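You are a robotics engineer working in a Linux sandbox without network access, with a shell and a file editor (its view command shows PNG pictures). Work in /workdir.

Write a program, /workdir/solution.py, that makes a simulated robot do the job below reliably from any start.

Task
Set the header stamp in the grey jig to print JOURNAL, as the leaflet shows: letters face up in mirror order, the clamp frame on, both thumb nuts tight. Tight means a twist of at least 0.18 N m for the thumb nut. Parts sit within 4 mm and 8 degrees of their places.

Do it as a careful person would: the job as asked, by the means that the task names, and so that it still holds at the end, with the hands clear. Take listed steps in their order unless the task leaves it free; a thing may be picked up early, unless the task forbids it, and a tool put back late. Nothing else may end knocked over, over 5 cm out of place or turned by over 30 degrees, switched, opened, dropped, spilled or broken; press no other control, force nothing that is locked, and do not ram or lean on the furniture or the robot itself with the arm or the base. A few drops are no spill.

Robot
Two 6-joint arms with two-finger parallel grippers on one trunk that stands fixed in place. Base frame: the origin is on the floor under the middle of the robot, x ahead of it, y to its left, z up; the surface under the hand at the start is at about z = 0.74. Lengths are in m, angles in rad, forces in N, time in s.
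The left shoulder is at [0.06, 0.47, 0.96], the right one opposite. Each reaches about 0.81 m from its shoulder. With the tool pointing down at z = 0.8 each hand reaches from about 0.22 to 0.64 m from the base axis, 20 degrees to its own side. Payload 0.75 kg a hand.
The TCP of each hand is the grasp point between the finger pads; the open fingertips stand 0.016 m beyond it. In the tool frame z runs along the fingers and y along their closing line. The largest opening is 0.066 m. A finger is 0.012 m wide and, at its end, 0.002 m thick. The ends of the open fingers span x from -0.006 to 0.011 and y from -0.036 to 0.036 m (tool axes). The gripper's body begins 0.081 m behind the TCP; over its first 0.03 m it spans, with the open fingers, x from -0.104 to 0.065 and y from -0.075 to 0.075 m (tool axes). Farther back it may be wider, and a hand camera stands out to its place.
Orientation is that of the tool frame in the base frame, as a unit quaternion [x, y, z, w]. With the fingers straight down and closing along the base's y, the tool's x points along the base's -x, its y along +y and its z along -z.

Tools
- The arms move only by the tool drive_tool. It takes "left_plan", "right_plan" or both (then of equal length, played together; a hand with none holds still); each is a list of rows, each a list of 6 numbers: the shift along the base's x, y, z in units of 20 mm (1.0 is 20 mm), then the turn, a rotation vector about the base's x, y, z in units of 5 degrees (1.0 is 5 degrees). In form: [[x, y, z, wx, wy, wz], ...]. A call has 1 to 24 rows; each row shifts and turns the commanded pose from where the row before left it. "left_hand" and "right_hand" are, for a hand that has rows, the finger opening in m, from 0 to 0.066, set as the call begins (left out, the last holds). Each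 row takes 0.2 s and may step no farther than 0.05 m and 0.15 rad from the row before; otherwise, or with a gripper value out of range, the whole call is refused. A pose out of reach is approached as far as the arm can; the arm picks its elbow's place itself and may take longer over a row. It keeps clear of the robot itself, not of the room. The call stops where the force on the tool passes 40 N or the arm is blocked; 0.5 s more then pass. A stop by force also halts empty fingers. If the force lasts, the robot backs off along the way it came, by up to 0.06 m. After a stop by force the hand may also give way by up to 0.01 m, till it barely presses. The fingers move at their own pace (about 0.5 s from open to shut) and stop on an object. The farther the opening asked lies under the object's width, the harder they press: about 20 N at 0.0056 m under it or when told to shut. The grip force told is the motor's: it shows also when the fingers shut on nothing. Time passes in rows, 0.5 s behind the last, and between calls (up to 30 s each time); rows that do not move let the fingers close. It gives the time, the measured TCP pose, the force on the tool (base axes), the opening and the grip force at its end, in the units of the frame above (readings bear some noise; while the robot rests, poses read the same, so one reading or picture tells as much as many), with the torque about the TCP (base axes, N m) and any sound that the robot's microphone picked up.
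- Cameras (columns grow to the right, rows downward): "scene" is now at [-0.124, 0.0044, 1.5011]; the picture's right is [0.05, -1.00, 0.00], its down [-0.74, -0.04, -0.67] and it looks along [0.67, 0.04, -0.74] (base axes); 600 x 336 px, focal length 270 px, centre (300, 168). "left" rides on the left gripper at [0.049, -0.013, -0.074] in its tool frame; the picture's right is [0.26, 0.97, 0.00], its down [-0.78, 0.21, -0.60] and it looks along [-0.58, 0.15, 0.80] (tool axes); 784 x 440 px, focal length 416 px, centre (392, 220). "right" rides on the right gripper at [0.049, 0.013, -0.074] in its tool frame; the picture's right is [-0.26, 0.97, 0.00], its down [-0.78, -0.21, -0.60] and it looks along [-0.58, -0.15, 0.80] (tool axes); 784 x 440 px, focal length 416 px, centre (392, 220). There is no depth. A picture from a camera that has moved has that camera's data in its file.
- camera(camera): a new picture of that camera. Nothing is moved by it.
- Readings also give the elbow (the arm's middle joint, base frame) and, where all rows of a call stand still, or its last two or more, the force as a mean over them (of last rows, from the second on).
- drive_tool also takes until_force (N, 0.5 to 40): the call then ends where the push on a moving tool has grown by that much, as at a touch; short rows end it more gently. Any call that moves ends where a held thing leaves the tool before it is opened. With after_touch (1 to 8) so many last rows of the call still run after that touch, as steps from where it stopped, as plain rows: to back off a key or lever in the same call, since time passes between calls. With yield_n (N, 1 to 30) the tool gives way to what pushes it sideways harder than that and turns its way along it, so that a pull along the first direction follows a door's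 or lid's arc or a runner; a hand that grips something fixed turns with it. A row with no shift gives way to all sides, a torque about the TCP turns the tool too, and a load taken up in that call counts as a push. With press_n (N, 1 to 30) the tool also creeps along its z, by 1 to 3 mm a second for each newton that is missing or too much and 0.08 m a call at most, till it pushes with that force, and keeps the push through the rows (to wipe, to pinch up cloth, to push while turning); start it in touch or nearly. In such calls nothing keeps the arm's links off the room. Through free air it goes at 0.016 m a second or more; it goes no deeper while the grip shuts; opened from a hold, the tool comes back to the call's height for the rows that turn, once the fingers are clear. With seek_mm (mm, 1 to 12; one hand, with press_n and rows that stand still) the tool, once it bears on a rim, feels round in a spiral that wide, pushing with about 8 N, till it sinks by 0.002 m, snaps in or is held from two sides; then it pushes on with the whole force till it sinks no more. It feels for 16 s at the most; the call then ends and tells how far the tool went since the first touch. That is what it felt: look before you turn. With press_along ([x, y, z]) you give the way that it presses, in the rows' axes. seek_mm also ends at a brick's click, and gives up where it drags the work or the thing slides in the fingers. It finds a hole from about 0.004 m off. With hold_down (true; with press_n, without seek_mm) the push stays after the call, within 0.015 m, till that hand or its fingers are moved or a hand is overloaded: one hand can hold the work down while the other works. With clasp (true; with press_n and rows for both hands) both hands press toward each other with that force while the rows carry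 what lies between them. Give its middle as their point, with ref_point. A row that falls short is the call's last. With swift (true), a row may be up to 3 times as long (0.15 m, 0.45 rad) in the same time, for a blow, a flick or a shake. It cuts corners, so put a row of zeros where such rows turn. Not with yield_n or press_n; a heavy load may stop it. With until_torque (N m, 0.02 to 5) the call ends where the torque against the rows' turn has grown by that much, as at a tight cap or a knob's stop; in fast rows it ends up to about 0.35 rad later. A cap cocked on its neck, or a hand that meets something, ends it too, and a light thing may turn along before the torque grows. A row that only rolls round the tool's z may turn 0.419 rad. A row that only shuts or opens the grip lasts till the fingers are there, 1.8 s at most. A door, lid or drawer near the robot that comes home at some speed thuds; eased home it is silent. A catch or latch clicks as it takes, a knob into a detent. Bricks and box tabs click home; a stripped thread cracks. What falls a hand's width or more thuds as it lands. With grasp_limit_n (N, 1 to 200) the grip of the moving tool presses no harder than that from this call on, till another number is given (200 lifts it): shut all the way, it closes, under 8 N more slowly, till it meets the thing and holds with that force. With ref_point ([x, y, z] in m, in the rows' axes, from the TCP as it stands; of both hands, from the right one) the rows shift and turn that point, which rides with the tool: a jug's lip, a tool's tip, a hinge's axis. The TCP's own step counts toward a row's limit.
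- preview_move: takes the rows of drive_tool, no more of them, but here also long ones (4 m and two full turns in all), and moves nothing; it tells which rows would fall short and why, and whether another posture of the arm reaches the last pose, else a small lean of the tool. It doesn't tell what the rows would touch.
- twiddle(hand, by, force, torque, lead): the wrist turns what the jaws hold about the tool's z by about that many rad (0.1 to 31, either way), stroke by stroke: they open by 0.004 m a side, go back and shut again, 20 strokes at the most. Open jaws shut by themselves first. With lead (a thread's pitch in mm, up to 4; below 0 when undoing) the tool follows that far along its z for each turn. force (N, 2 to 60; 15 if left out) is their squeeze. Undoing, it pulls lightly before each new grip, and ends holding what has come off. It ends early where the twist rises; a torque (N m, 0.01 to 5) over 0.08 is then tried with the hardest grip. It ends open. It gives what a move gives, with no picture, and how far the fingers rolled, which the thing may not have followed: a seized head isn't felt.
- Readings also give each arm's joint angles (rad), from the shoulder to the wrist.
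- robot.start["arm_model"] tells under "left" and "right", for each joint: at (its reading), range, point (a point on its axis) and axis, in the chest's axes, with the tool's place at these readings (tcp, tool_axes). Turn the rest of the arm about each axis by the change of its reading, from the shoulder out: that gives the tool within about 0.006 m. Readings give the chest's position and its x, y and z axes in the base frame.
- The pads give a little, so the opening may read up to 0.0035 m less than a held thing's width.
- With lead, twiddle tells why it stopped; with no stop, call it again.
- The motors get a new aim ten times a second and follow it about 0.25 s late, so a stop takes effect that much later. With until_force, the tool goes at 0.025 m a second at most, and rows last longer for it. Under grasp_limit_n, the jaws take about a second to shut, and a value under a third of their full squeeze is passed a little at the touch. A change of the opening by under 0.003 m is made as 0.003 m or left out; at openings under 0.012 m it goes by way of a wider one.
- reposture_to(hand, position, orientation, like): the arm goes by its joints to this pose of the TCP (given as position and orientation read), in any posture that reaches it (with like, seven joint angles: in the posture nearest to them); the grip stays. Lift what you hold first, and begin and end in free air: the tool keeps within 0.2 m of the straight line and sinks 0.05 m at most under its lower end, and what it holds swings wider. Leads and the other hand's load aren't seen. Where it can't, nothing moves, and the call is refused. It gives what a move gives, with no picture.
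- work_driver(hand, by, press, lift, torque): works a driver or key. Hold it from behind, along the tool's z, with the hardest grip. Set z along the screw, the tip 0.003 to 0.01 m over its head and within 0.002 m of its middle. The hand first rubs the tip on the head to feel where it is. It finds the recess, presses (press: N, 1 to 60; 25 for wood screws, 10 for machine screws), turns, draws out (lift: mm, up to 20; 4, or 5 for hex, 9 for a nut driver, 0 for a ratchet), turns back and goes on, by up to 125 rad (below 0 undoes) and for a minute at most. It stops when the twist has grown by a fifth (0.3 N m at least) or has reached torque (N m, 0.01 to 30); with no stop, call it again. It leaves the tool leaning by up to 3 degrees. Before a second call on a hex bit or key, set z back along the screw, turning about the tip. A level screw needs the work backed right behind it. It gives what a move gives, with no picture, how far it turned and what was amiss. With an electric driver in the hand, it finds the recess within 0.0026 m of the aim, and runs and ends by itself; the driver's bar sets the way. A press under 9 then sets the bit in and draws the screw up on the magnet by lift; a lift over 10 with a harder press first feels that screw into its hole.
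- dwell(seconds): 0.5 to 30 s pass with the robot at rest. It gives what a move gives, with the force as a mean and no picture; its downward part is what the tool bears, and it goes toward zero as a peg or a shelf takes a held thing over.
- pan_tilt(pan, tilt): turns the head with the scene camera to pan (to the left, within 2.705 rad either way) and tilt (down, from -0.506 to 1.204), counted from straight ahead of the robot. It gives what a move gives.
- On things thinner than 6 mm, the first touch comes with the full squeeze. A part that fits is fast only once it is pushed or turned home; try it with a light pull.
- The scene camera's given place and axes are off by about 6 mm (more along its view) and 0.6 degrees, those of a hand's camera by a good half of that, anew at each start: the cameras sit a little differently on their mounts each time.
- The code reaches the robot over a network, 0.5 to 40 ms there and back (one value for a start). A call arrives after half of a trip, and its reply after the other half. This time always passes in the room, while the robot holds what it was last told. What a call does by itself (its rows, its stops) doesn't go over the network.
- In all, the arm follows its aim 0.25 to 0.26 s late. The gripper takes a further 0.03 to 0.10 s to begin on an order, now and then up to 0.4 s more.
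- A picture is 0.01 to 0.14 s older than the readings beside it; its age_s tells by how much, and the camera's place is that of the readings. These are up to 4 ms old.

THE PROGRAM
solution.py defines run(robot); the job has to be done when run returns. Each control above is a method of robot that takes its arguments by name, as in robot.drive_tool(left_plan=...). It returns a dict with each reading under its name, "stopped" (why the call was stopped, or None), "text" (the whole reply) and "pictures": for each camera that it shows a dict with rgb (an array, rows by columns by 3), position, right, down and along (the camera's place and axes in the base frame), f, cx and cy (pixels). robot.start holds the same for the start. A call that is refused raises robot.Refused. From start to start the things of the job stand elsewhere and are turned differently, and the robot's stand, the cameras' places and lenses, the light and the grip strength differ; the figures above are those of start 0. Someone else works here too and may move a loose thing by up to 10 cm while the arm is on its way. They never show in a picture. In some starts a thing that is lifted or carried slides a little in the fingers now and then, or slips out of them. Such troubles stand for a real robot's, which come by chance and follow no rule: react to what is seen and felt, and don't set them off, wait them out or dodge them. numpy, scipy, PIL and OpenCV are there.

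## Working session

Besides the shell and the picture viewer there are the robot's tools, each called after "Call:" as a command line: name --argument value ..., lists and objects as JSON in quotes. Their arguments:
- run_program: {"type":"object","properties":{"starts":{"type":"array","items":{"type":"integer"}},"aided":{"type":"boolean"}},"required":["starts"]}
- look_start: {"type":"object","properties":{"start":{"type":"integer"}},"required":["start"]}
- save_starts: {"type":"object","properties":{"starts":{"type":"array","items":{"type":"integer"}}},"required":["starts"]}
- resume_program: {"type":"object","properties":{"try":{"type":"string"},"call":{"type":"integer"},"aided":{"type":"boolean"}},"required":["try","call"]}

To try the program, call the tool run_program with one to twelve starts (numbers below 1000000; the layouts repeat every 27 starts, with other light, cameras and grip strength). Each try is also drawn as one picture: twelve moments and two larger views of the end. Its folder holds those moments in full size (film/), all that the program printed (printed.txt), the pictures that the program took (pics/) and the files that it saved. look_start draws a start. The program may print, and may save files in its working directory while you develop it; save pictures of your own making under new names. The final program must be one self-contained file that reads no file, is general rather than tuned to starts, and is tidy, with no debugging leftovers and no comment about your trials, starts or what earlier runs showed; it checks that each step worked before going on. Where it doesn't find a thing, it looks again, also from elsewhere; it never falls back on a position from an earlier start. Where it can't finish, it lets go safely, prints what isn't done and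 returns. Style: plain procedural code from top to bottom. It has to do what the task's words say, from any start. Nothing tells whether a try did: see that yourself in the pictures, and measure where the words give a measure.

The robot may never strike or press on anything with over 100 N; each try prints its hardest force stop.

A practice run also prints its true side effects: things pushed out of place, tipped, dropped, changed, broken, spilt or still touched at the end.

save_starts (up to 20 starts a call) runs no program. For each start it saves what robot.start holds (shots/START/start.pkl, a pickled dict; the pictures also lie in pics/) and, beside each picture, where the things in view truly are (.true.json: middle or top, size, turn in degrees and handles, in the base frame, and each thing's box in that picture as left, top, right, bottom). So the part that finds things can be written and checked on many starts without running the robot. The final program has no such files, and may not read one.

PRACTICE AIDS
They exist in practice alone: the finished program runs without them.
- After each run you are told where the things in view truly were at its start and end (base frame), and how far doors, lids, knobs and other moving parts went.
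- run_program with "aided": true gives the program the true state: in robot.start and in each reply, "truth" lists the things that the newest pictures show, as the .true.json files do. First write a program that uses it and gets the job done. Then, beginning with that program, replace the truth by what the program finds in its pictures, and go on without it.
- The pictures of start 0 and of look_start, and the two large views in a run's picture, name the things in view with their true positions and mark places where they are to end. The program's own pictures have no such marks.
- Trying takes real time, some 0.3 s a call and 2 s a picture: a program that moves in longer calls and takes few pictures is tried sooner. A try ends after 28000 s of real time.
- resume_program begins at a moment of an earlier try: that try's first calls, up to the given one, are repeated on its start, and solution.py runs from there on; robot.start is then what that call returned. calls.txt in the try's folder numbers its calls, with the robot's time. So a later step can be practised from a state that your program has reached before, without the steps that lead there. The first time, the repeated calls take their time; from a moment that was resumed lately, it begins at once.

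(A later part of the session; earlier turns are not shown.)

```bash
cd /workdir && cat src/c_vision.py src/d_arms.py
```

```text
# ---------------------------------------------------------------- fitting shapes to pictures

def project(view, points):
    c = carry(inv(view.cam), points)
    return view.f * c[..., :2] / np.maximum(c[..., 2:], 1.0) + view.centre


def rays(view, pixels):
    pixels = np.asarray(pixels, float)
    return np.concatenate([(pixels - view.centre) / view.f, np.ones(pixels.shape[:-1] + (1,))], -1) @ view.cam[:3, :3].T


def on_level(view, pixels, z):
    d = rays(view, pixels)
    return view.cam[:3, 3] + d * ((z - view.cam[2, 3]) / np.minimum(d[..., 2], -1e-3))[..., None]


def sample(image, pixels):
    pixels = pixels.astype(np.float32)
    flat = pixels.reshape(len(pixels), -1, 2)
    out = cv2.remap(image, flat, None, cv2.INTER_LINEAR, borderMode=cv2.BORDER_REPLICATE)
    return out.reshape(pixels.shape[:-1] + image.shape[2:])


def in_view(view, pixels):
    u, v = np.round(pixels).astype(int).reshape(-1, 2).T
    h, w = view.free.shape
    ok = (u >= 2) & (u < w - 2) & (v >= 2) & (v < h - 2)
    ok[ok] = view.free[v[ok], u[ok]]
    return ok.reshape(pixels.shape[:-1])


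def cast(shape, T, eye, directions):
    """Where rays from the eye first meet a shape (inf where they miss), and its colour there."""
    o = carry(inv(T), eye)
    d = directions @ T[:3, :3]
    d = np.where(np.abs(d) < 1e-9, 1e-9, d)
    depth, colour = np.full(len(d), np.inf), np.zeros((len(d), 3))
    for low, high, radius, (top, side) in shape.solids:
        a, b = (low - o) / d, (high - o) / d
        near, far = np.minimum(a, b), np.maximum(a, b)
        if radius:
            e = o[:2] - (low + high)[:2] / 2
            aa, bb = (d[:, :2] ** 2).sum(1), d[:, :2] @ e
            square = bb ** 2 - aa * (e @ e - radius ** 2)
            root = np.sqrt(np.abs(square)) * np.sign(square)
            near[:, :2], far[:, :2] = ((-bb - root) / aa)[:, None], ((-bb + root) / aa)[:, None]
        enter = near.max(1)
        hit = (enter < far.min(1)) & (enter > 0) & (enter < depth)
        depth[hit] = enter[hit]
        colour[hit] = np.where((near[hit, 2] >= enter[hit])[:, None], top, side)
    for z, ink, paint in shape.prints:
        reach = (z - o[2]) / d[:, 2]
        cell = np.round((o[:2] + d[:, :2] * np.clip(reach, -1e4, 1e4)[:, None]) * INK + len(ink) / 2).astype(int)
        hit = (reach > 0) & (reach < depth) & ((cell >= 0) & (cell < len(ink))).all(1)
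        hit[hit] = ink[cell[hit, 1], cell[hit, 0]] > 0
        depth[hit], colour[hit] = reach[hit], paint
    return depth, colour


def seen_edges(view, shape, T, others=()):
    """The points on a shape's edges that the view can show, with their tangents, in the shape's axes."""
    eye = view.cam[:3, 3]
    shown = ((carry(inv(T), eye) - shape.points) * shape.facing).sum(1) >= 0
    points, tangents = [shape.points[shown]], [shape.tangents[shown]]
    for low, high, radius, _ in shape.solids:
        if radius:
            middle = (low + high) / 2
            e = (carry(inv(T), eye) - middle)[:2]
            for side in (-1, 1):
                a = np.arctan2(e[1], e[0]) + side * np.arccos(min(1.0, radius / (norm(e) + 1e-9)))
                z = np.arange(low[2] + 1, high[2] - 0.9, 1.5)
                points.append(np.outer(z, Z) + [middle[0] + radius * np.cos(a), middle[1] + radius * np.sin(a), 0])
                tangents.append(np.tile(Z, (len(z), 1)))
    points, tangents = np.vstack(points), np.vstack(tangents)
    world = carry(T, points)
    ok = in_view(view, project(view, world)) & (carry(inv(view.cam), world)[:, 2] > 25)
    points, tangents, d = points[ok], tangents[ok], world[ok] - eye
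    ok = np.ones(len(d), bool)
    for other, place in [(shape, T), *others]:
        ok &= cast(other, place, eye, d)[0] > 1 - 0.6 / norm(d)
    return points[ok], tangents[ok]


def edge_steps(view, T, points, tangents):
    """Pixels and normals of edge points, and how a step of the pose moves each along its normal."""
    world = carry(T, points)
    pixels = project(view, world)
    along = project(view, world + 0.2 * tangents @ T[:3, :3].T) - pixels
    along /= norm(along)[:, None] + 1e-9
    normals = np.c_[-along[:, 1], along[:, 0]]
    c = carry(inv(view.cam), world)
    slope = np.c_[normals, -(normals * c[:, :2]).sum(1) / c[:, 2]] * view.f / c[:, 2:] @ view.cam[:3, :3].T
    return pixels, normals, np.c_[slope, np.cross(world - T[:3, 3], slope)]


def nearest_edges(view, pixels, normals, reach):
    """For each point the offset to the likeliest picture edge along its normal, and that edge's weight."""
    offsets = np.arange(-np.ceil(reach) - 1, np.ceil(reach) + 1.1, 0.5)
    line = pixels[:, None] + offsets[None, :, None] * normals[:, None]
    across = np.c_[-normals[:, 1], normals[:, 0]][:, None]
    profile = sum(sample(view.tone, line + k * across) for k in (-1.5, 0, 1.5)) / 3
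    rise = norm(profile[:, 2:] - profile[:, :-2])
    offsets, inner = offsets[2:-2], rise[:, 1:-1]
    peak = (inner >= rise[:, :-2]) & (inner > rise[:, 2:]) & in_view(view, line[:, 2:-2])
    worth = peak * inner / (inner + 8 * view.grain) * np.exp(-0.5 * (offsets / (0.7 * reach)) ** 2)
    k, n = worth.argmax(1), np.arange(len(pixels))
    a, b, c = rise[n, k], rise[n, k + 1], rise[n, k + 2]
    found = offsets[k] + 0.25 * np.clip((a - c) / np.minimum(a - 2 * b + c, -1e-6), -1, 1)
    return found, np.where(worth[n, k] > 0, b ** 2 / (b ** 2 + (2.5 * view.grain) ** 2), 0)


def fit_edges(view, shape, T, guess, doubt, others=(), reaches=(5, 4, 3, 2.5, 2, 1.5, 1.5)):
    """Refines pose T so that the shape's edges lie on the picture's. guess and doubt are its prior."""
    prior = np.linalg.inv(doubt)
    fit = Bag(pose=T, score=0.0, count=0, known=np.zeros((6, 6)))
    for n, reach in enumerate(reaches):
        if n % 3 == 0:
            points, tangents = seen_edges(view, shape, fit.pose, others)
            if len(points) < 12:
                return Bag(pose=T, score=0.0, count=0, known=np.zeros((6, 6)))
        pixels, normals, J = edge_steps(view, fit.pose, points, tangents)
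        offset, strength = nearest_edges(view, pixels, normals, reach)
        step = np.zeros(6)
        for _ in range(4):
            rest = offset - J @ step
            w = strength / (1 + (rest / (0.4 * reach)) ** 2) ** 2 / (1 + reach ** 2 / 2)
            fit.known = J.T * w @ J
            step = np.linalg.solve(fit.known + prior, J.T @ (w * offset) - prior @ between(guess, fit.pose))
        fit.pose = moved(fit.pose, step)
        fit.score, fit.count = float(np.mean(strength * np.exp(-0.5 * (rest / 0.8) ** 2))), len(points)
    return fit


def painted(view, shape, T, others, ground):
    """Points spread over a shape's picture and a border round it, with the colours expected there."""
    outline = project(view, carry(T, shape.points))
    low, high = outline.min(0), outline.max(0)
    border = 0.12 * (high - low).min() + 3
    low, high = np.maximum(low - border, 0), np.minimum(high + border, view.free.shape[::-1])
    if (high - low).min() < 6:
        return np.zeros((0, 3)), np.zeros((0, 3))
    pixels = low + np.random.default_rng(0).random((2500, 2)) * (high - low)
    pixels = pixels[in_view(view, pixels)]
    eye, d = view.cam[:3, 3], rays(view, pixels)
    depth, colour = cast(shape, T, eye, d)
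    on = np.isfinite(depth)
    if on.sum() < 20:
        return np.zeros((0, 3)), np.zeros((0, 3))
    apart, nearest = cKDTree(pixels[on]).query(pixels)
    depth, colour[~on] = depth[on][nearest], ground if ground is not None else 0
    keep = on | ((apart < border) & (ground is not None))
    behind = np.full(len(d), np.inf)
    for other, place in others:
        reach, paint = cast(other, place, eye, d)
        keep &= ~on | (reach > depth)
        colour[~on & (reach < behind)] = paint[~on & (reach < behind)]
        behind = np.minimum(behind, reach)
    return carry(inv(T), eye + d * depth[:, None])[keep][:450], colour[keep][:450]


def channels(rgb):
    """Lightness, redness and yellowness on a logarithmic scale."""
    mix = np.array([[0.15, 1, 0.3], [0.25, -1, 0.7], [0.05, 0, -1]], np.float32)
    return np.log(np.asarray(rgb, np.float32) + 14) @ mix


def likeness(view, image, points, colours, poses):
    """How well the picture shows these colours at these points, for each pose (1 at best)."""
    pixels = project(view, np.einsum("hij,nj->hni", poses[:, :3, :3], points) + poses[:, None, :3, 3])
    w = in_view(view, pixels)[..., None].astype(np.float32)
    seen, wanted, n = sample(image, pixels), channels(colours)[None], w.sum(1, keepdims=True) + 1e-3
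    seen, wanted = w * (seen - (w * seen).sum(1, keepdims=True) / n), w * (wanted - (w * wanted).sum(1, keepdims=True) / n)
    size = np.sqrt((seen ** 2).sum((1, 2)) * (wanted ** 2).sum((1, 2))) + 1e-3
    return (seen * wanted).sum((1, 2)) / size * np.sqrt(w.mean((1, 2)))


def match_colours(view, shape, guess, doubt, others, ground):
    """Searches round the guess for the pose at which the shape's colours match the picture best."""
    rng = np.random.default_rng(1)
    prior, middle, width = np.linalg.inv(doubt), np.zeros(6), 1.5 * doubt
    for n, (count, blur) in enumerate(((900, 2), (350, 2), (250, 1), (200, 1), (200, 0), (200, 0))):
        if n % 2 == 0:
            points, colours = painted(view, shape, moved(guess, middle), others, ground)
            if len(points) < 40:
                return guess
        steps = middle + rng.standard_normal((count, 6)) @ np.linalg.cholesky(width).T
        poses = np.tile(guess, (count, 1, 1))
        poses[:, :3, 3] += steps[:, :3]
        poses[:, :3, :3] = Rotation.from_rotvec(steps[:, 3:]).as_matrix() @ guess[:3, :3]
        worth = likeness(view, view.colours[blur], points, colours, poses) - 0.002 * (steps @ prior * steps).sum(1)
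        best = steps[np.argsort(-worth)[:20]]
        weights = np.linspace(1, 0.2, 20) ** 2
        middle, width = np.average(best, 0, weights), 1.2 * np.cov(best.T, aweights=weights) + 0.03 * width
    return moved(guess, middle)


def locate(view, shape, guess, doubt, others=(), ground=WOOD, search=True):
    """The pose of a shape in a view, with how well its edges (score) and colours (alike) agree."""
    starts = [guess] + ([match_colours(view, shape, guess, doubt, others, ground)] if search else [])
    fits = [fit_edges(view, shape, T, guess, doubt, others) for T in starts]
    for fit in fits:
        points, colours = painted(view, shape, fit.pose, others, ground)
        fit.alike = float(likeness(view, view.colours[0], points, colours, fit.pose[None])[0]) if len(points) >= 40 else 0.0
    return max(fits, key=lambda fit: fit.score + fit.alike)


def finger_mask(view, tool, gap):
    """True where the fingers leave the view free."""
    hidden = np.zeros(view.rgb.shape[:2], np.uint8)
    for side in (-1, 1):
        for part in FINGER_PARTS:
            corners = project(view, carry(tool, (part + [0, gap / 2, 0]) * [1, side, 1]))
            cv2.fillConvexPoly(hidden, cv2.convexHull(np.round(np.clip(corners, -4000, 4000)).astype(np.int32)), 1)
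    return cv2.dilate(hidden, np.ones((7, 7), np.uint8)) == 0


def new_view(picture, cam):
    rgb = np.asarray(picture["rgb"], np.float32)
    view = Bag(rgb=rgb, cam=cam, f=picture["f"], centre=np.array([picture["cx"], picture["cy"]]) - 0.5)
    view.tone = cv2.GaussianBlur(np.sqrt(rgb + 8), (0, 0), 0.7)
    view.grain = max(0.035, float(np.median(norm(np.diff(view.tone[::3], axis=1)))))
    view.colours = [cv2.GaussianBlur(channels(rgb), (0, 0), blur) for blur in (1.0, 2.0, 4.0)]
    view.free = np.ones(rgb.shape[:2], bool)
    return view


# ---------------------------------------------------------------- moving the soft arms
# A joint rests behind its aim, by gravity and against the way it last turned. So every exact move ends alike,
# coming down from above, and what it misses by is taken off the next aim.

DOWN = turn(Y, 180)
SINKING = np.array([-0.004, -0.006, -0.003, 0, 0, 0])
RISING = np.array([0.006, -0.034, -0.014, 0, 0, 0])
HALTED = np.array([0, -0.018, -0.007, 0, 0, 0])
WIDE, CLEAR, REACH = 66.0, TABLE + 80, 600.5
HAND_ENDS = np.array([[x, y, z] for x, half, z in ((-6, 35, 16), (6, 35, 16), (65, 30, -61), (65, 60, -81), (-104, 45, -81),
                                                   (-70, 75, -81), (40, 75, -81)) for y in (-half, half)], float)


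def take_readings(world, reply):
    world.time = reply["t"]
    for arm in world.arms:
        turned = Rotation.from_quat(reply[arm.name + "_orientation"]).as_matrix()
        arm.q = joints(arm.shoulder, pose(1000 * np.array(reply[arm.name + "_position"]), turned))
        arm.straight = reply[arm.name + "_joint angles"][3] < BENT + 0.08
        arm.gap = 1000 * reply[arm.name + "_finger_gap"]
        arm.twist = -turned[:, 2] @ reply[arm.name + "_wrist_torque"]


def tool_of(arm):
    return true_tool(arm, arm.q)


def outward(arm, point):
    level = (point - arm.shoulder) * [1, 1, 0]
    return level / norm(level)


def holding(arm):
    return arm.gap > arm.width - 6


def reset_aim(arm):
    arm.aim, arm.miss = forward(arm.shoulder, arm.q + HALTED), np.zeros(6)


def bend_elbow(world, arm):
    """Brings back an elbow that has reached its straight position, from which rows don't lead back."""
    q = arm.q + [0, -0.3, 0.45, 0, -0.15, 0]
    T = forward(arm.shoulder, q)
    take_readings(world, world.robot.reposture_to(hand=arm.name, position=(T[:3, 3] / 1000).tolist(), like=np.insert(q, 2, 0).tolist(),
                                                  orientation=Rotation.from_matrix(T[:3, :3]).as_quat().tolist()))


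def within_reach(arm, aim):
    wrist = carry(aim, -HAND * Z) - arm.shoulder
    return moved(aim, min(0.0, REACH / norm(wrist) - 1) * wrist)


def rows_for(step):
    return max(norm(step[:3]) / 49, norm(step[3:]) / 0.147)


def drive(world, arm, steps, gap=None, pace=1.0, **options):
    """Moves the arm's aim by these steps. False where the robot stopped the move or fell short of it."""
    rows, aim = [], arm.aim
    for step in steps:
        count = int(rows_for(step) / pace) + 1
        rows += [(np.r_[step[:3] / 20, np.degrees(step[3:]) / 5] / count).tolist()] * count
        aim = moved(aim, step)
    fingers = {} if gap is None else {arm.name + "_hand": min(gap, WIDE) / 1000}
    for first in range(0, len(rows), 24):
        reply = world.robot.drive_tool(**{arm.name + "_plan": rows[first:first + 24]}, **(fingers if first == 0 else {}), **options)
        take_readings(world, reply)
        if reply["stopped"] or "out of reach" in reply["text"] or arm.straight:
            if arm.straight:
                bend_elbow(world, arm)
            reset_aim(arm)
            return False
    arm.aim = aim
    return True


def roll(world, arm, angle, **options):
    """Rolls the hand about the line of its fingers, in long rows where the robot takes them."""
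    step = np.r_[0, 0, 0, angle * arm.aim[:3, 2]]
    try:
        return drive(world, arm, [step], pace=2.8, **options)
    except world.robot.Refused:
        return drive(world, arm, [step], **options)


def follow(world, arm, path, gap=None):
    """Aims the arm at these joint angles in turn."""
    aims = [arm.aim] + [within_reach(arm, moved(forward(arm.shoulder, q), -arm.miss)) for q in path]
    return drive(world, arm, [between(a, b) for a, b in zip(aims, aims[1:])], gap)


def set_fingers(world, arm, gap):
    """A stop by force also halts the fingers, so they are told once more after one."""
    if not drive(world, arm, [np.zeros(6)], gap):
        drive(world, arm, [np.zeros(6)], gap)


def lowest(arm, tool):
    ends = HAND_ENDS if arm.load is None else np.vstack([HAND_ENDS, carry(arm.grip, arm.load.shape.points)])
    return carry(tool, ends)[:, 2].min()


def aloft(arm, tool):
    return moved(tool, max(0.0, CLEAR - lowest(arm, tool)) * Z)


def drawn_back(tool):
    """Where the hand may turn without coming near what stands at the back of the table."""
    return moved(tool, min(0.0, 570 - tool[0, 3]) * X)


def lift_path(arm, height):
    rises = [rise for rise in (2, 12, 32) if rise < height - 2] + [height]
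    return [read_joints(arm, moved(tool_of(arm), rise * Z)) + RISING for rise in rises]


def last_stretch(arm, tool):
    """Aims that bring the tool down to a pose with shoulder and elbow both sinking, however far the arm is stretched."""
    wrist = carry(tool, -HAND * Z)
    lifted = read_joints(arm, tool) - [0, 11 / norm(wrist - arm.shoulder), 0.01, 0, 0, 0]
    rise = carry(true_tool(arm, lifted), -HAND * Z) - wrist
    leads = ((1, RISING), (0.8, RISING * [1, 0.5, 1, 0, 0, 0]), (0.5, SINKING), (0.2, SINKING), (0, SINKING))
    return [read_joints(arm, moved(tool, share * rise)) + lead for share, lead in leads]


def learn_miss(arm, tool, gain):
    """Allows in further aims for what the hand has missed this pose by."""
    arm.miss = arm.miss + gain * between(forward(arm.shoulder, read_joints(arm, tool)), forward(arm.shoulder, arm.q))


def way_to(arm, tool):
    """Aims that lead up, over all that stands on the table, and from above to a true pose of the tool."""
    now, above = tool_of(arm), aloft(arm, moved(tool, 14 * Z))
    path = lift_path(arm, aloft(arm, now)[2, 3] - now[2, 3])
    if norm(between(now, tool)[3:]) > 0.3 or norm((tool - now)[:2, 3]) > 60:
        a, b = read_joints(arm, drawn_back(aloft(arm, now))), read_joints(arm, drawn_back(above))
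        fine = [read_joints(arm, aloft(arm, drawn_back(true_tool(arm, q)))) + RISING for q in np.linspace(a, b, 150)]
        for q, onward in zip(fine, fine[1:]):
            if rows_for(between(forward(arm.shoulder, path[-1]), forward(arm.shoulder, onward))) > 0.98:
                path.append(q)
    if above[2, 3] > tool[2, 3] + 16:
        path.append(read_joints(arm, above) + RISING)
    return path + last_stretch(arm, tool)


def travel(world, arm, tool, gap=None):
    """Goes to a pose, with a second try after a stop. A hand that has lost its load stays where that happened."""
    arrived = follow(world, arm, way_to(arm, tool), gap)
    if not arrived and (arm.load is None or holding(arm)):
        arrived = follow(world, arm, way_to(arm, tool), gap)
    if arrived:
        learn_miss(arm, tool, 0.9)
        arm.aim, arm.miss = moved(arm.aim, 0.15 * arm.miss), 0.85 * arm.miss
    return arrived


def park(world, arm):
    place = pose((300, 0.85 * arm.shoulder[1], 980), DOWN)
    if norm(between(tool_of(arm), place)[:3]) > 45:
        travel(world, arm, place)


def height_play(arm, tool):
    """How many times more than usual the hand's height scatters, where the arm is nearly stretched."""
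    return float(np.clip(0.65 / (read_joints(arm, tool)[2] - BENT), 1, 2))


def line_up(world, arm, grip, goal, tolerance, length=0.0, gap=None):
    """Comes down, anew if need be, till the pose `grip` (in the tool's axes) meets its goal; length weighs the yaw."""
    tool, first_miss, heights = goal @ inv(grip), arm.miss, []
    play = height_play(arm, tool)
    for attempt in range(6):
        rise = lift_path(arm, 2) if tool_of(arm)[2, 3] < tool[2, 3] + 8 else []
        if not follow(world, arm, rise + last_stretch(arm, tool), gap if attempt == 0 else None):
            return False
        miss = between(goal, tool_of(arm) @ grip)
        heights.append(miss[2] / play)
        if sum(height > 6 for height in heights) > 1 or len(heights) > 3 and min(heights[-4:]) > 2:
            arm.miss = first_miss
            return False
        learn_miss(arm, tool, 0.85 if norm(miss[:3]) > 5 * play else 0.6)
        if norm(miss[:2]) + length * abs(miss[5]) < tolerance * (1 + 0.15 * attempt) and abs(miss[2]) < 2.5 * play:
            return True
    return False


def sink(world, arm, grip, goal):
    """Goes on down to the goal. Gives the height over it at which the pose `grip` stays."""
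    now = tool_of(arm) @ grip
    count = int(max(0.0, now[2, 3] - goal[2, 3]) / 4.5) + 1
    heights = np.linspace(now[2, 3] - goal[2, 3], 0, count + 1)[1:]
    follow(world, arm, [read_joints(arm, moved(goal, height * Z) @ inv(grip)) + SINKING for height in heights])
    return (tool_of(arm) @ grip)[2, 3] - goal[2, 3]


def swing(world, arm, tool, shifts):
    """Swings the fingers round a pose by the wrist alone, which sticks far less than the arm."""
    wrist, aims = carry(tool, -HAND * Z), []
    for x, y, yaw in shifts:
        R = Rotation.from_rotvec(np.cross(tool[:3, 2], (x, y, 0)) / HAND + np.radians(yaw) * tool[:3, 2]).as_matrix() @ tool[:3, :3]
        aims.append(read_joints(arm, pose(wrist + HAND * R[:, 2], R)) + SINKING)
    follow(world, arm, aims)


def work_down(world, arm, goal, enough, wiggles=((2, -2 * Z), (3.5, -3.5 * Z))):
    """Sinks the held part till it is within `enough` of the goal's height. Held up, it is wiggled: how far, and round where."""
    for reach, shift in ((0, None), *wiggles):
        if reach:
            turns = np.linspace(0, 4 * np.pi, 15)
            circles = np.c_[reach * np.cos(turns), reach * np.sin(turns), 0.35 * reach * np.sin(1.5 * turns)]
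            swing(world, arm, moved(goal, shift) @ inv(arm.grip), [*circles, np.zeros(3)])
        else:
            sink(world, arm, arm.grip, goal)
        if not holding(arm):
            break
        if (tool_of(arm) @ arm.grip)[2, 3] - goal[2, 3] < enough:
            return True
    return False
```

```bash
cd /workdir && cat src/e_plan.py; cat dev/hooks.py
```

```text
# ---------------------------------------------------------------- choosing grips

CORNER, CELLS, COARSE = np.array([150.0, -640.0]), (700, 1280), 4
LIMITS = np.array([[-2.6, -1.2, BENT + 0.33, -2.9, 0.25, -2.95], [2.6, 1.205, 2.6, 2.9, 2.12, 2.95]])
EASE, DREAD = np.array([0.3, 0.08, 0.45, 0.3, 0.3, 0.4]), np.array([3, 3, 5, 3, 3, 3])
OPENING, PAD, DETOUR = 15.0, 11.0, 7.0
TRUNK = (205.0, 845.0)  # its front and its top


def finger_points(rises):
    """Points round a finger, and for each how much of the spare opening it takes."""
    rows = [(x, y, 16 - d, spare) for d in rises for x in (-6 - 0.2 * d, 0, 6 + 0.33 * d)
            for y, spare in ((-1, 0), (0, 0.5), (0, 1), (2 + 0.31 * d, 1))]
    return np.array(rows, float)


TIPS, KNUCKLES = finger_points((0, 4, 8, 12, 16, 22)), finger_points((34, 48, 62, 76))
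PALM = np.array([[x, y, -81] for x in np.linspace(-104, 65, 11) for y in np.linspace(-75, 75, 9)
                 if abs(y) < 76 + min(0, x + 70, 40 - x) * 0.8] + [[65, y, -61] for y in (-30, -10, 10, 30)], float)


def grip_at(point, closing, tilt, roll=0):
    """The tool's pose with its pads on a point: closing line turned from y, rolled off the level, tool tilted about it."""
    R = turn(Z, closing) @ turn(X, roll) @ turn(Y, tilt) @ DOWN
    return pose(np.array(point, float) - PAD * R[:, 2], R)


def over_tips(tilt):
    return 5 * np.cos(np.radians(tilt)) + 6 * abs(np.sin(np.radians(tilt)))


def new_part(name, shape, grips, symmetry, fuss):
    """grips: (tool pose, width held, effort); fuss: the lean of the tool, in degrees, that begins to matter at the stamp."""
    tools, widths, efforts = map(np.array, zip(*grips))
    turns = np.array([pose(R=turn(Z, 360 * k / symmetry)) for k in range(symmetry)])
    return Bag(name=name, shape=shape, tools=tools, widths=widths, efforts=efforts, turns=turns, fuss=fuss,
               pose=None, last=None, goal=None, done=False, fallen=False, unread=False, waits=False, tries=0)


def new_parts():
    parts, tilts = {}, range(-180, 180, 5)
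    for letter in WORD:
        grips = [(grip_at((0, y, 25), closing, tilt), 20, (y / 4) ** 2)
                 for closing in (-90, 90) for tilt in range(-115, 116, 5) for y in (-7, -4, -2, 0, 1, 2, 3, 4, 5, 7)]
        grips += [(grip_at((x, 0, z), closing, tilt), WIDTH[letter], 2 + (x / 5) ** 2)
                  for closing in (0, 180) for tilt in tilts for x in (-5, 0, 5) for z in (12, 24)]
        parts[letter] = new_part(letter, LETTERS[letter], grips, 1, 16)
    grips = [(grip_at((0, y, 1.5 + over_tips(tilt)), 90, tilt), 40, (y / 18) ** 2)
             for tilt in range(-42, 43, 3) for y in range(-80, 81, 10)]
    grips += [(grip_at((np.sign(tilt), side * 81.9, 1.5 + over_tips(tilt)), 0, tilt), 48.2, 4) for tilt in range(-36, 37, 3) for side in SIDES]
    parts["frame"] = new_part("frame", FRAME, grips, 2, 20)
    grips = [(grip_at((0, 0, 4 + over_tips(tilt)), 0, tilt), NUT_WIDTH, 0) for tilt in [*range(-52, 53, 2), -1, 1]]
    grips += [(grip_at((0, 0, 8.5 if tilt < 125 else 11.5 - over_tips(180 - tilt)), 0, side * tilt), NUT_WIDTH, 0)
              for tilt in range(56, 181, 2) for side in SIDES]
    grips.append((grip_at((0, 0, 6.5), 0, 0, 90), 13, 6))
    for name in ("first nut", "second nut"):
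        parts[name] = new_part(name, NUT, grips, 36, 16)
    return parts


def cells(points):
    return np.clip((points[..., :2] - CORNER).astype(int), 0, np.array(CELLS) - 1)


def standing(world, but=None):
    """The shapes and poses of all that is known to stand on the table."""
    return [(STAMP, world.stamp.pose)] + [(p.shape, p.pose) for p in world.parts.values() if p.pose is not None and p is not but]


def height_maps(world, part):
    """Heights over the table of all but one part, the robot's trunk included, grown sideways by 1, 4, 7 and 16 mm."""
    covered = cv2.resize((~world.bare).astype(np.uint8), CELLS[::-1], interpolation=cv2.INTER_NEAREST)
    heights = (11.0 * covered - 7 * cv2.erode(covered, np.ones((29, 29), np.uint8))).astype(np.float32)
    for shape, T in standing(world, part) + world.rests:
        for low, high, radius, _ in shape.solids:
            outline = (low + high)[:2] / 2 + radius * ROUND if radius else [(x, y) for x in (low[0], high[0]) for y in (low[1], high[1])]
            corners = carry(T, [(*xy, z) for xy in outline for z in (low[2], high[2] + 2 * (shape is not NUT and bool(shape.prints)))])
            inside = np.zeros(CELLS, np.uint8)
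            cv2.fillConvexPoly(inside, cv2.convexHull(cells(corners)[:, ::-1].astype(np.int32)), 1)
            heights[inside > 0] = np.maximum(heights[inside > 0], corners[:, 2].max() - TABLE)
    heights[:int(TRUNK[0] - CORNER[0])] = TRUNK[1] - TABLE
    back = max(world.stamp.pose[0, 3] + 200, 0 if part.pose is None else part.pose[0, 3] + 45)
    heights = np.maximum(heights, 4 * (CORNER[0] + np.arange(CELLS[0], dtype=np.float32)[:, None] - np.float32(back)))
    return [cv2.dilate(heights, cv2.getStructuringElement(cv2.MORPH_ELLIPSE, (2 * r + 1,) * 2)) for r in (1, 4, 7, 16)]


def strain(arm, tools):
    """How near tool poses bring the arm to its limits; inf beyond them."""
    q = read_joints(arm, tools)
    room = np.minimum(q - LIMITS[0], LIMITS[1] - q)
    return np.where(room.min(-1) > 0, np.maximum(0, 1 - room / EASE) ** 2 @ DREAD, np.inf)


def clearance(heights, tools, points):
    placed = points @ tools[:, :3, :3].transpose(0, 2, 1) + tools[:, None, :3, 3]
    i = cells(placed)
    return (placed[..., 2] - TABLE - heights[i[..., 0], i[..., 1]]).min(1)


def both_fingers(points, widths):
    one = points[:, :3] + (widths[:, None] + OPENING * points[:, 3])[..., None] / 2 * Y
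    return np.concatenate([one, one * [1, -1, 1]], 1)


def slant(tools):
    return np.degrees(np.arccos(np.clip(-tools[..., 2, 2], -1, 1)))


def grip_costs(arm, part, place, tools, widths, maps):
    """For each symmetry of a part at a place and each grip: how awkward it is; inf where the hand can't be there."""
    tools = place @ part.turns[:, None] @ tools
    costs, ok = np.full(tools.shape[:2], np.inf), slant(tools) < 53
    costs[ok] = np.maximum(strain(arm, tools[ok]), strain(arm, pose(28 * Z) @ tools[ok])) + (slant(tools[ok]) / 28) ** 2
    ok = np.isfinite(costs)
    if ok.any():
        tools, widths = tools[ok], np.broadcast_to(widths, ok.shape)[ok]
        tips = both_fingers(TIPS, widths)
        body = np.concatenate([both_fingers(KNUCKLES, widths), np.broadcast_to(PALM, (len(tools), *PALM.shape))], 1)
        free = (clearance(maps[0], tools, tips) > 0.2) & (clearance(maps[2], tools, body) > 3)
        tight = 1.0 * (clearance(maps[1], tools, tips) < 0.2) + np.clip((16 - clearance(maps[3], tools, body)) / 6, 0, 3)
        costs[ok] += np.where(free, tight, np.inf)
    return costs


def free_spots(part, maps, yaws):
    """Poses on the bare table, with room all round, where a part can be put down to be taken anew."""
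    room = cv2.distanceTransform((maps[0] < 1).astype(np.uint8), cv2.DIST_L2, 5)
    x, y = np.meshgrid(np.arange(290.0, 470, 15), np.arange(-260.0, 261, 15))
    points, spots = np.c_[x.ravel(), y.ravel(), np.full(x.size, TABLE)], []
    axis = np.outer(np.linspace(-1, 1, 7), Y) * max(0, part.shape.points[:, 1].max() - 20)
    for yaw in yaws:
        i = cells(points[:, None] + axis @ turn(Z, yaw).T)
        least = room[i[..., 0], i[..., 1]].min(1)
        worth = np.where(least > 34, np.minimum(least, 65) - norm(points[:, :2] - [370, 0]) / 8, -np.inf)
        for _ in range(3):
            best = worth.argmax()
            if np.isfinite(worth[best]):
                spots.append(pose(points[best], turn(Z, yaw)))
            worth[norm(points - points[best]) < 70] = -np.inf
    return spots


def lying(part, spot, R):
    """The pose of a part that is turned by R and touches the table at a spot."""
    points = part.shape.points @ R.T
    return spot @ pose(-np.r_[(points.min(0) + points.max(0))[:2] / 2, points[:, 2].min()], R)


def stopovers(world, part, maps, endings):
    """Poses at which to let a part go on the table, each with the cost of going on from there.

    A fallen part may be let go a little aslant, to tip upright, or lying, to be turned further with the next grip."""
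    upright = [np.eye(3)] + [turn(axis, 13 * side) for axis in (X, Y) for side in SIDES if part.fallen]
    ways = [(upright, endings, 360 // len(part.turns))]
    if part.fallen:
        sides = [(X, 90), (X, 180)] if part.shape is NUT else [(X, 90), (X, -90), (Y, 100), (Y, -100), (X, 180)]
        for axis, angle in sides:
            quarters = round(abs(angle) / 90)
            left = slant(part.tools) - 90 * (quarters - 1)
            raising = np.where(left < 56, 30 * quarters + (left / 28) ** 2 + part.efforts, np.inf)
            ways.append(([turn(axis, angle)], [raising, raising], 360 if abs(angle) < 180 else 360 // len(part.turns)))
    for turns, later, yaws in ways:
        for spot in free_spots(part, maps, range(0, yaws, 30)):
            onward = min((grip_costs(arm, part, lying(part, spot, turns[0]), part.tools[ok], part.widths[ok], maps) + costs[ok]).min(initial=np.inf)
                         for arm, costs in zip(world.arms, later) for ok in [np.isfinite(costs)])
            for R in turns if np.isfinite(onward) else ():
                yield lying(part, spot, R), onward + DETOUR


def cheapest_way(world, part, maps, tools, widths, beginnings, leeway, direct):
    """The best of these grips and where to take the part with it: to its goal, or first to a free spot."""
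    def at_goal(arm, tools, widths):
        return grip_costs(arm, part, part.goal @ pose(leeway), tools, widths, maps) + (slant(tools) / part.fuss) ** 2

    def consider(best, arm, place, costs, final):
        total = beginnings[arm.name].min(0) + costs.min(0)
        k = total.argmin()
        if total[k] >= best.cost:
            return best
        return Bag(cost=total[k], arm=arm, width=widths[k], final=final, place=place @ part.turns[costs[:, k].argmin()],
                   grip=inv(part.turns[beginnings[arm.name][:, k].argmin()] @ tools[k]))

    best, arms = Bag(cost=np.inf), [arm for arm in world.arms if np.isfinite(beginnings[arm.name]).any()]
    for arm in arms if direct and not (part.fallen or part.waits) else ():
        best = consider(best, arm, part.goal, at_goal(arm, tools, widths), True)
    if best.cost > DETOUR and arms:
        anyhow = np.where(slant(part.tools) < 30, 0 if part.fallen else 25, np.inf)
        endings = [np.minimum(at_goal(arm, part.tools, part.widths).min(0), anyhow) + part.efforts for arm in world.arms]
        for spot, onward in stopovers(world, part, maps, endings):
            for arm in arms if onward < best.cost else ():
                best = consider(best, arm, spot, grip_costs(arm, part, moved(spot, leeway[2] * Z), tools, widths, maps) + onward, False)
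    return best


def plan_pick(world, part):
    """Where no grip is quite free, the fingers may come to rest on what lies beside the part."""
    maps = height_maps(world, part)
    for give in (0, 4, 9):
        lower = [np.maximum(heights - give, 0) for heights in maps]
        picks = {arm.name: grip_costs(arm, part, part.pose, part.tools, part.widths, lower) + part.efforts for arm in world.arms}
        ok = np.isfinite(np.vstack(list(picks.values()))).any(0)
        plan = cheapest_way(world, part, maps, part.tools[ok], part.widths[ok], {name: c[:, ok] for name, c in picks.items()}, Z, True)
        if np.isfinite(plan.cost):
            break
    return plan


def plan_place(world, arm, direct):
    holds = {other.name: np.full((1, 1), 0 if other is arm else np.inf) for other in world.arms}
    leeway = (0, 2.5 * (arm.load.name in WORD), 3.5)
    return cheapest_way(world, arm.load, height_maps(world, arm.load), inv(arm.grip)[None], np.array([arm.width]), holds, leeway, direct)


# ======== dev hooks
import pickle, time, traceback, base64
DEV = Bag(log=open('log.txt', 'w'), calls=0, t=0, truth=[], n=0, world=None, views=[], t0=time.time())
np.set_printoptions(precision=2, suppress=True, linewidth=200)
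def say(*a): print(f'[{DEV.calls} {DEV.t:.0f}s]', *a, file=DEV.log, flush=True)
def fmt(s): return ' '.join(f'{v:.1f}' for v in np.r_[s[:3], np.degrees(s[3:])])
def pp(T): return 'None' if T is None else fmt(between(np.eye(4), T))
class Proxy:
    def __init__(s, r): s.r = r; s.start = r.start; s.Refused = r.Refused
    def __getattr__(s, k):
        def f(**kw):
            r = getattr(s.r, k)(**kw); DEV.calls += 1; DEV.t = r.get('t', DEV.t); DEV.last = r
            if r.get('truth'): DEV.truth = r['truth']
            extra = [l for l in r['text'].split('\n') if not l.startswith(('t:', 'left_', 'right_', 'chest', 'head', 'left joints', 'right joints', 'stops so far')) and l.strip()]
            if k != 'camera' and (extra or r['stopped']): say('   !', k, r['stopped'], ' | '.join(extra)[:420])
            return r
        return f
def true_miss(T, shape):
    name, z = ('thumb nut', 6.5) if shape is NUT else ('clamp frame', 4) if shape is FRAME else ('header stamp block', 0) if shape is STAMP else ('letter block', 16.5)
    c = carry(T, z * Z); L = [t for t in DEV.truth if t['name'] == name]
    if not L: return ''
    t = min(L, key=lambda t: norm(np.array(t['centre']) * 1000 - c))
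    return f"| truth-est {np.round(np.array(t['centre']) * 1000 - c, 1)} yaw {(t['yaw'] + 90 - yaw_of(T) + 90) % 180 - 90:.1f} tilt {t.get('tilt')}"
def snap(view, items, tag, sc=1):
    im = cv2.resize(np.ascontiguousarray(view.rgb[:, :, ::-1]).astype(np.uint8), None, fx=sc, fy=sc, interpolation=cv2.INTER_CUBIC)
    for k, (sh, T) in enumerate(items):
        P, _ = seen_edges(view, sh, T, [i for j, i in enumerate(items) if j != k])
        for u in (project(view, carry(T, P)) + .5) * sc - .5: cv2.circle(im, tuple(int(x) for x in np.round(u * 16)), 9, [(0, 255, 0), (255, 255, 0), (0, 255, 255)][k % 3], -1, cv2.LINE_AA, 4)
    cv2.putText(im, f'{DEV.calls} {tag}', (3, 14), 0, .5, (0, 255, 255), 1); cv2.imwrite(f'd{DEV.calls:03d}_{tag}.jpg', im)
def wrap(name, after=None, before=None):
    if name not in globals(): return
    f = globals()[name]
    def g(*a, **k):
        if before: before(*a, **k)
        r = f(*a, **k)
        if after: after(r, *a, **k)
        return r
    globals()[name] = g
DEV.fits = []
def _loc(r, *a, **k): DEV.fit = r; DEV.fits = DEV.fits[-60:] + [r]
wrap('locate', _loc); wrap('fit_edges', _loc)
def fs(): return f'score {DEV.fit.score:.2f} alike {getattr(DEV.fit, "alike", 0):.2f} n {DEV.fit.count}'
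def _bs(w, arm, v): DEV.fit = None; DEV.sp = w.stamp.pose
def _ss(r, w, arm, v):
    if DEV.fit: say('  stamp', arm.name, r, fs(), 'seen-model', fmt(between(DEV.sp, DEV.fit.pose)), 'rest', fmt(between(w.stamp.pose, true_camera(arm, arm.q) @ w.sights[-1].pose)) if r else '')
wrap('sight_stamp', _ss, _bs)
def _lk(v, w, arm): DEV.views.append(Bag(call=DEV.calls, rgb=v.rgb.astype(np.uint8), cam=v.cam, f=v.f, centre=v.centre, tool=tool_of(arm), gap=arm.gap, arm=arm.name, truth=DEV.truth))
wrap('look', _lk)
def _br(w, v, p, *a, **k): DEV.was = p.pose
def _rf(r, w, v, p, *a, **k):
    if r: DEV.fit = next(f for f in DEV.fits if f.pose is p.pose)
    say('  refind', p.name, r, fs(), 'moved', fmt(between(DEV.was, DEV.fit.pose)), true_miss(DEV.fit.pose, p.shape)); snap(v, [(p.shape, DEV.fit.pose)] + standing(w, p), 'refind')
wrap('refind', _rf, _br)
def _bg(w, arm, v): DEV.was = tool_of(arm) @ arm.grip; DEV.fits = []
def _mg(r, w, arm, v):
    DEV.fit = min(DEV.fits, key=lambda f: norm(between(f.pose, tool_of(arm) @ arm.grip))) if r else max(DEV.fits, key=lambda f: f.score)
    say('  grip', r, fs(), 'moved', fmt(between(DEV.was, DEV.fit.pose)), f'gap {arm.gap:.1f}', true_miss(DEV.fit.pose, arm.load.shape)); snap(v, [(arm.load.shape, DEV.fit.pose)] + standing(w), 'grip')
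wrap('measure_grip', _mg, _bg)
def _bn(w, v, *a): DEV.known = {n: p.pose for n, p in w.parts.items()}
def _nt(r, w, v, *a):
    for n, p in w.parts.items():
        if p.pose is not DEV.known[n]: say('  noticed', n, 'FALLEN' * bool(p.fallen), pp(p.pose), f'lean {lean_of(p.pose):.0f}', true_miss(p.pose, p.shape)); p.last is not None and snap(v, [(p.shape, p.pose)], 'notice')
wrap('notice', _nt, _bn)
def _pl(r, w, x, *a): say(' plan', x.name, 'NONE' if not np.isfinite(r.cost) else f'{r.arm.name} cost {r.cost:.1f} final {r.final} w {r.width} tool in part {np.round(inv(r.grip)[:3, 3], 1)} z {np.round(inv(r.grip)[:3, 2], 2)} x {np.round(inv(r.grip)[:3, 0], 1)} to {pp(r.place)} lean {lean_of(r.place):.0f}')
wrap('plan_pick', _pl); wrap('plan_place', _pl)
wrap('learn_miss', lambda r, arm, T, g: g < .89 and say('      miss', fmt(between(T, tool_of(arm))), f'elbow {arm.q[2] - BENT:.2f}'))
wrap('line_up', lambda r, w, arm, grip, goal, *a, **k: say('   line_up', r, fmt(between(goal, tool_of(arm) @ grip)), f'z {goal[2, 3] - TABLE:.1f}'))
wrap('sink', lambda r, w, arm, grip, goal: say('   sink', fmt(between(goal, tool_of(arm) @ grip)), 'in stamp', pp(inv(w.stamp.pose) @ tool_of(arm) @ grip)))
wrap('travel', lambda r, w, arm, T, *a, **k: say('    travel', arm.name, r, np.round(T[:3, 3]), 'miss', fmt(between(T, tool_of(arm))), f'gap {arm.gap:.1f}'))
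wrap('set_fingers', lambda r, w, arm, g: say('   fingers', g, f'-> {arm.gap:.1f} force', DEV.last[arm.name + '_grasp_force']))
wrap('seated', lambda r, w, p: say(' SEATED', p.name, r, fmt(between(goal_of(w, p), p.pose)), 'in stamp', pp(inv(w.stamp.pose) @ p.pose)))
wrap('roll', lambda r, w, arm, a, **k: a > 0 and say(f'   roll {a:.2f}', r, f'q5 {arm.q[5]:.2f} twist {arm.twist:.2f} gap {arm.gap:.1f} pads', np.round(carry(inv(w.stamp.pose) @ tool_of(arm), PAD * Z), 1)))
wrap('swing', lambda r, w, arm, T, sh: say('   swing', len(sh), np.round(sh[-1 if len(sh) < 5 else 0], 1), 'in stamp', pp(inv(w.stamp.pose) @ tool_of(arm) @ arm.grip)))
wrap('row_stands', lambda r, w: say('ROW', r)); wrap('read_label', lambda r, w, p: say(' LABEL', p.name, p.unread, pp(p.pose)))
wrap('twist_tight', lambda r, *a: say(f' TWIST {r:.2f}'))
wrap('tighten', lambda r, w, p: say('TIGHT', p.name, r, p.pose is not None and (pp(inv(w.stamp.pose) @ p.pose), true_miss(p.pose, NUT)), [t['yaw'] for t in DEV.truth if t['name'] == 'thumb nut']), lambda w, p: _fp(w, p))
wrap('bend_elbow', lambda r, w, a: say('   BEND', a.name, a.q))
wrap('scan', lambda r, v, sh, *a: say(' scan', [pp(T) for T in r]))
wrap('frame_by_signs', lambda r, w, vs: say('  by signs', pp(r), true_miss(r, FRAME)))
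wrap('find_fallen_frame', lambda r, w: say(' FALLEN FRAME', r, r and (pp(w.parts['frame'].pose), lean_of(w.parts['frame'].pose), true_miss(w.parts['frame'].pose, FRAME))))
wrap('find_stamp', lambda r, w: say('STAMP', r, pp(w.stamp.pose), [a.errors * np.r_[[1e3] * 6, [1] * 6, [1e3] * 3] for a in w.arms]))
def _state(w):
    return dict(stamp=w.stamp, sights=w.sights, arms=w.arms, doubt=w.doubt, bare=np.packbits(w.bare), rests=[T for _, T in w.rests],
                parts={n: {k: v for k, v in vars(p).items() if k not in ('shape', 'tools', 'widths', 'efforts', 'turns', 'fuss')} for n, p in w.parts.items()})
def _fp(w, p):
    say('PART', p.name, f'real {time.time() - DEV.t0:.0f}s cpu {time.process_time():.0f}s'); DEV.world = w
    if all(a.load is None for a in w.arms): pickle.dump(_state(w), open(f'state_{DEV.calls}.pkl', 'wb'))
wrap('bring_nearer', None, _fp)
def restore(robot, blob):
    s = pickle.loads(base64.b64decode(blob)); w = Bag(robot=robot, parts=new_parts(), stamp=s['stamp'], sights=s['sights'], arms=s['arms'], doubt=s['doubt'], rests=[(REST, T) for T in s['rests']], mirages=[], yaws=cycle((20, 60, -20, 90, 40)), frame_aims=cycle(FRAME_AIMS))
    w.bare = np.unpackbits(s['bare'])[:GROUND[..., 0].size].reshape(GROUND.shape[:2]) > 0
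    take_readings(w, robot.start)
    for a in w.arms: a.miss = getattr(a, 'miss', np.zeros(6))
    for n, d in s['parts'].items():
        vars(w.parts[n]).update(d)
        if n in WORD and w.parts[n].fallen: w.parts[n].shape = BLANKS[n]
    return w
_run = run
def run(robot):
    try:
        if 'STATE' in globals():
            DEV.calls = CALL; w = restore(Proxy(robot), STATE)
            experiment(w)
        else: _run(Proxy(robot))
    except Exception:
        say(traceback.format_exc()); print(traceback.format_exc()[-600:])
    say('END', f'real {time.time() - DEV.t0:.0f}s cpu {time.process_time():.0f}s')
    pickle.dump(DEV.views, open('views.pkl', 'wb'))
```

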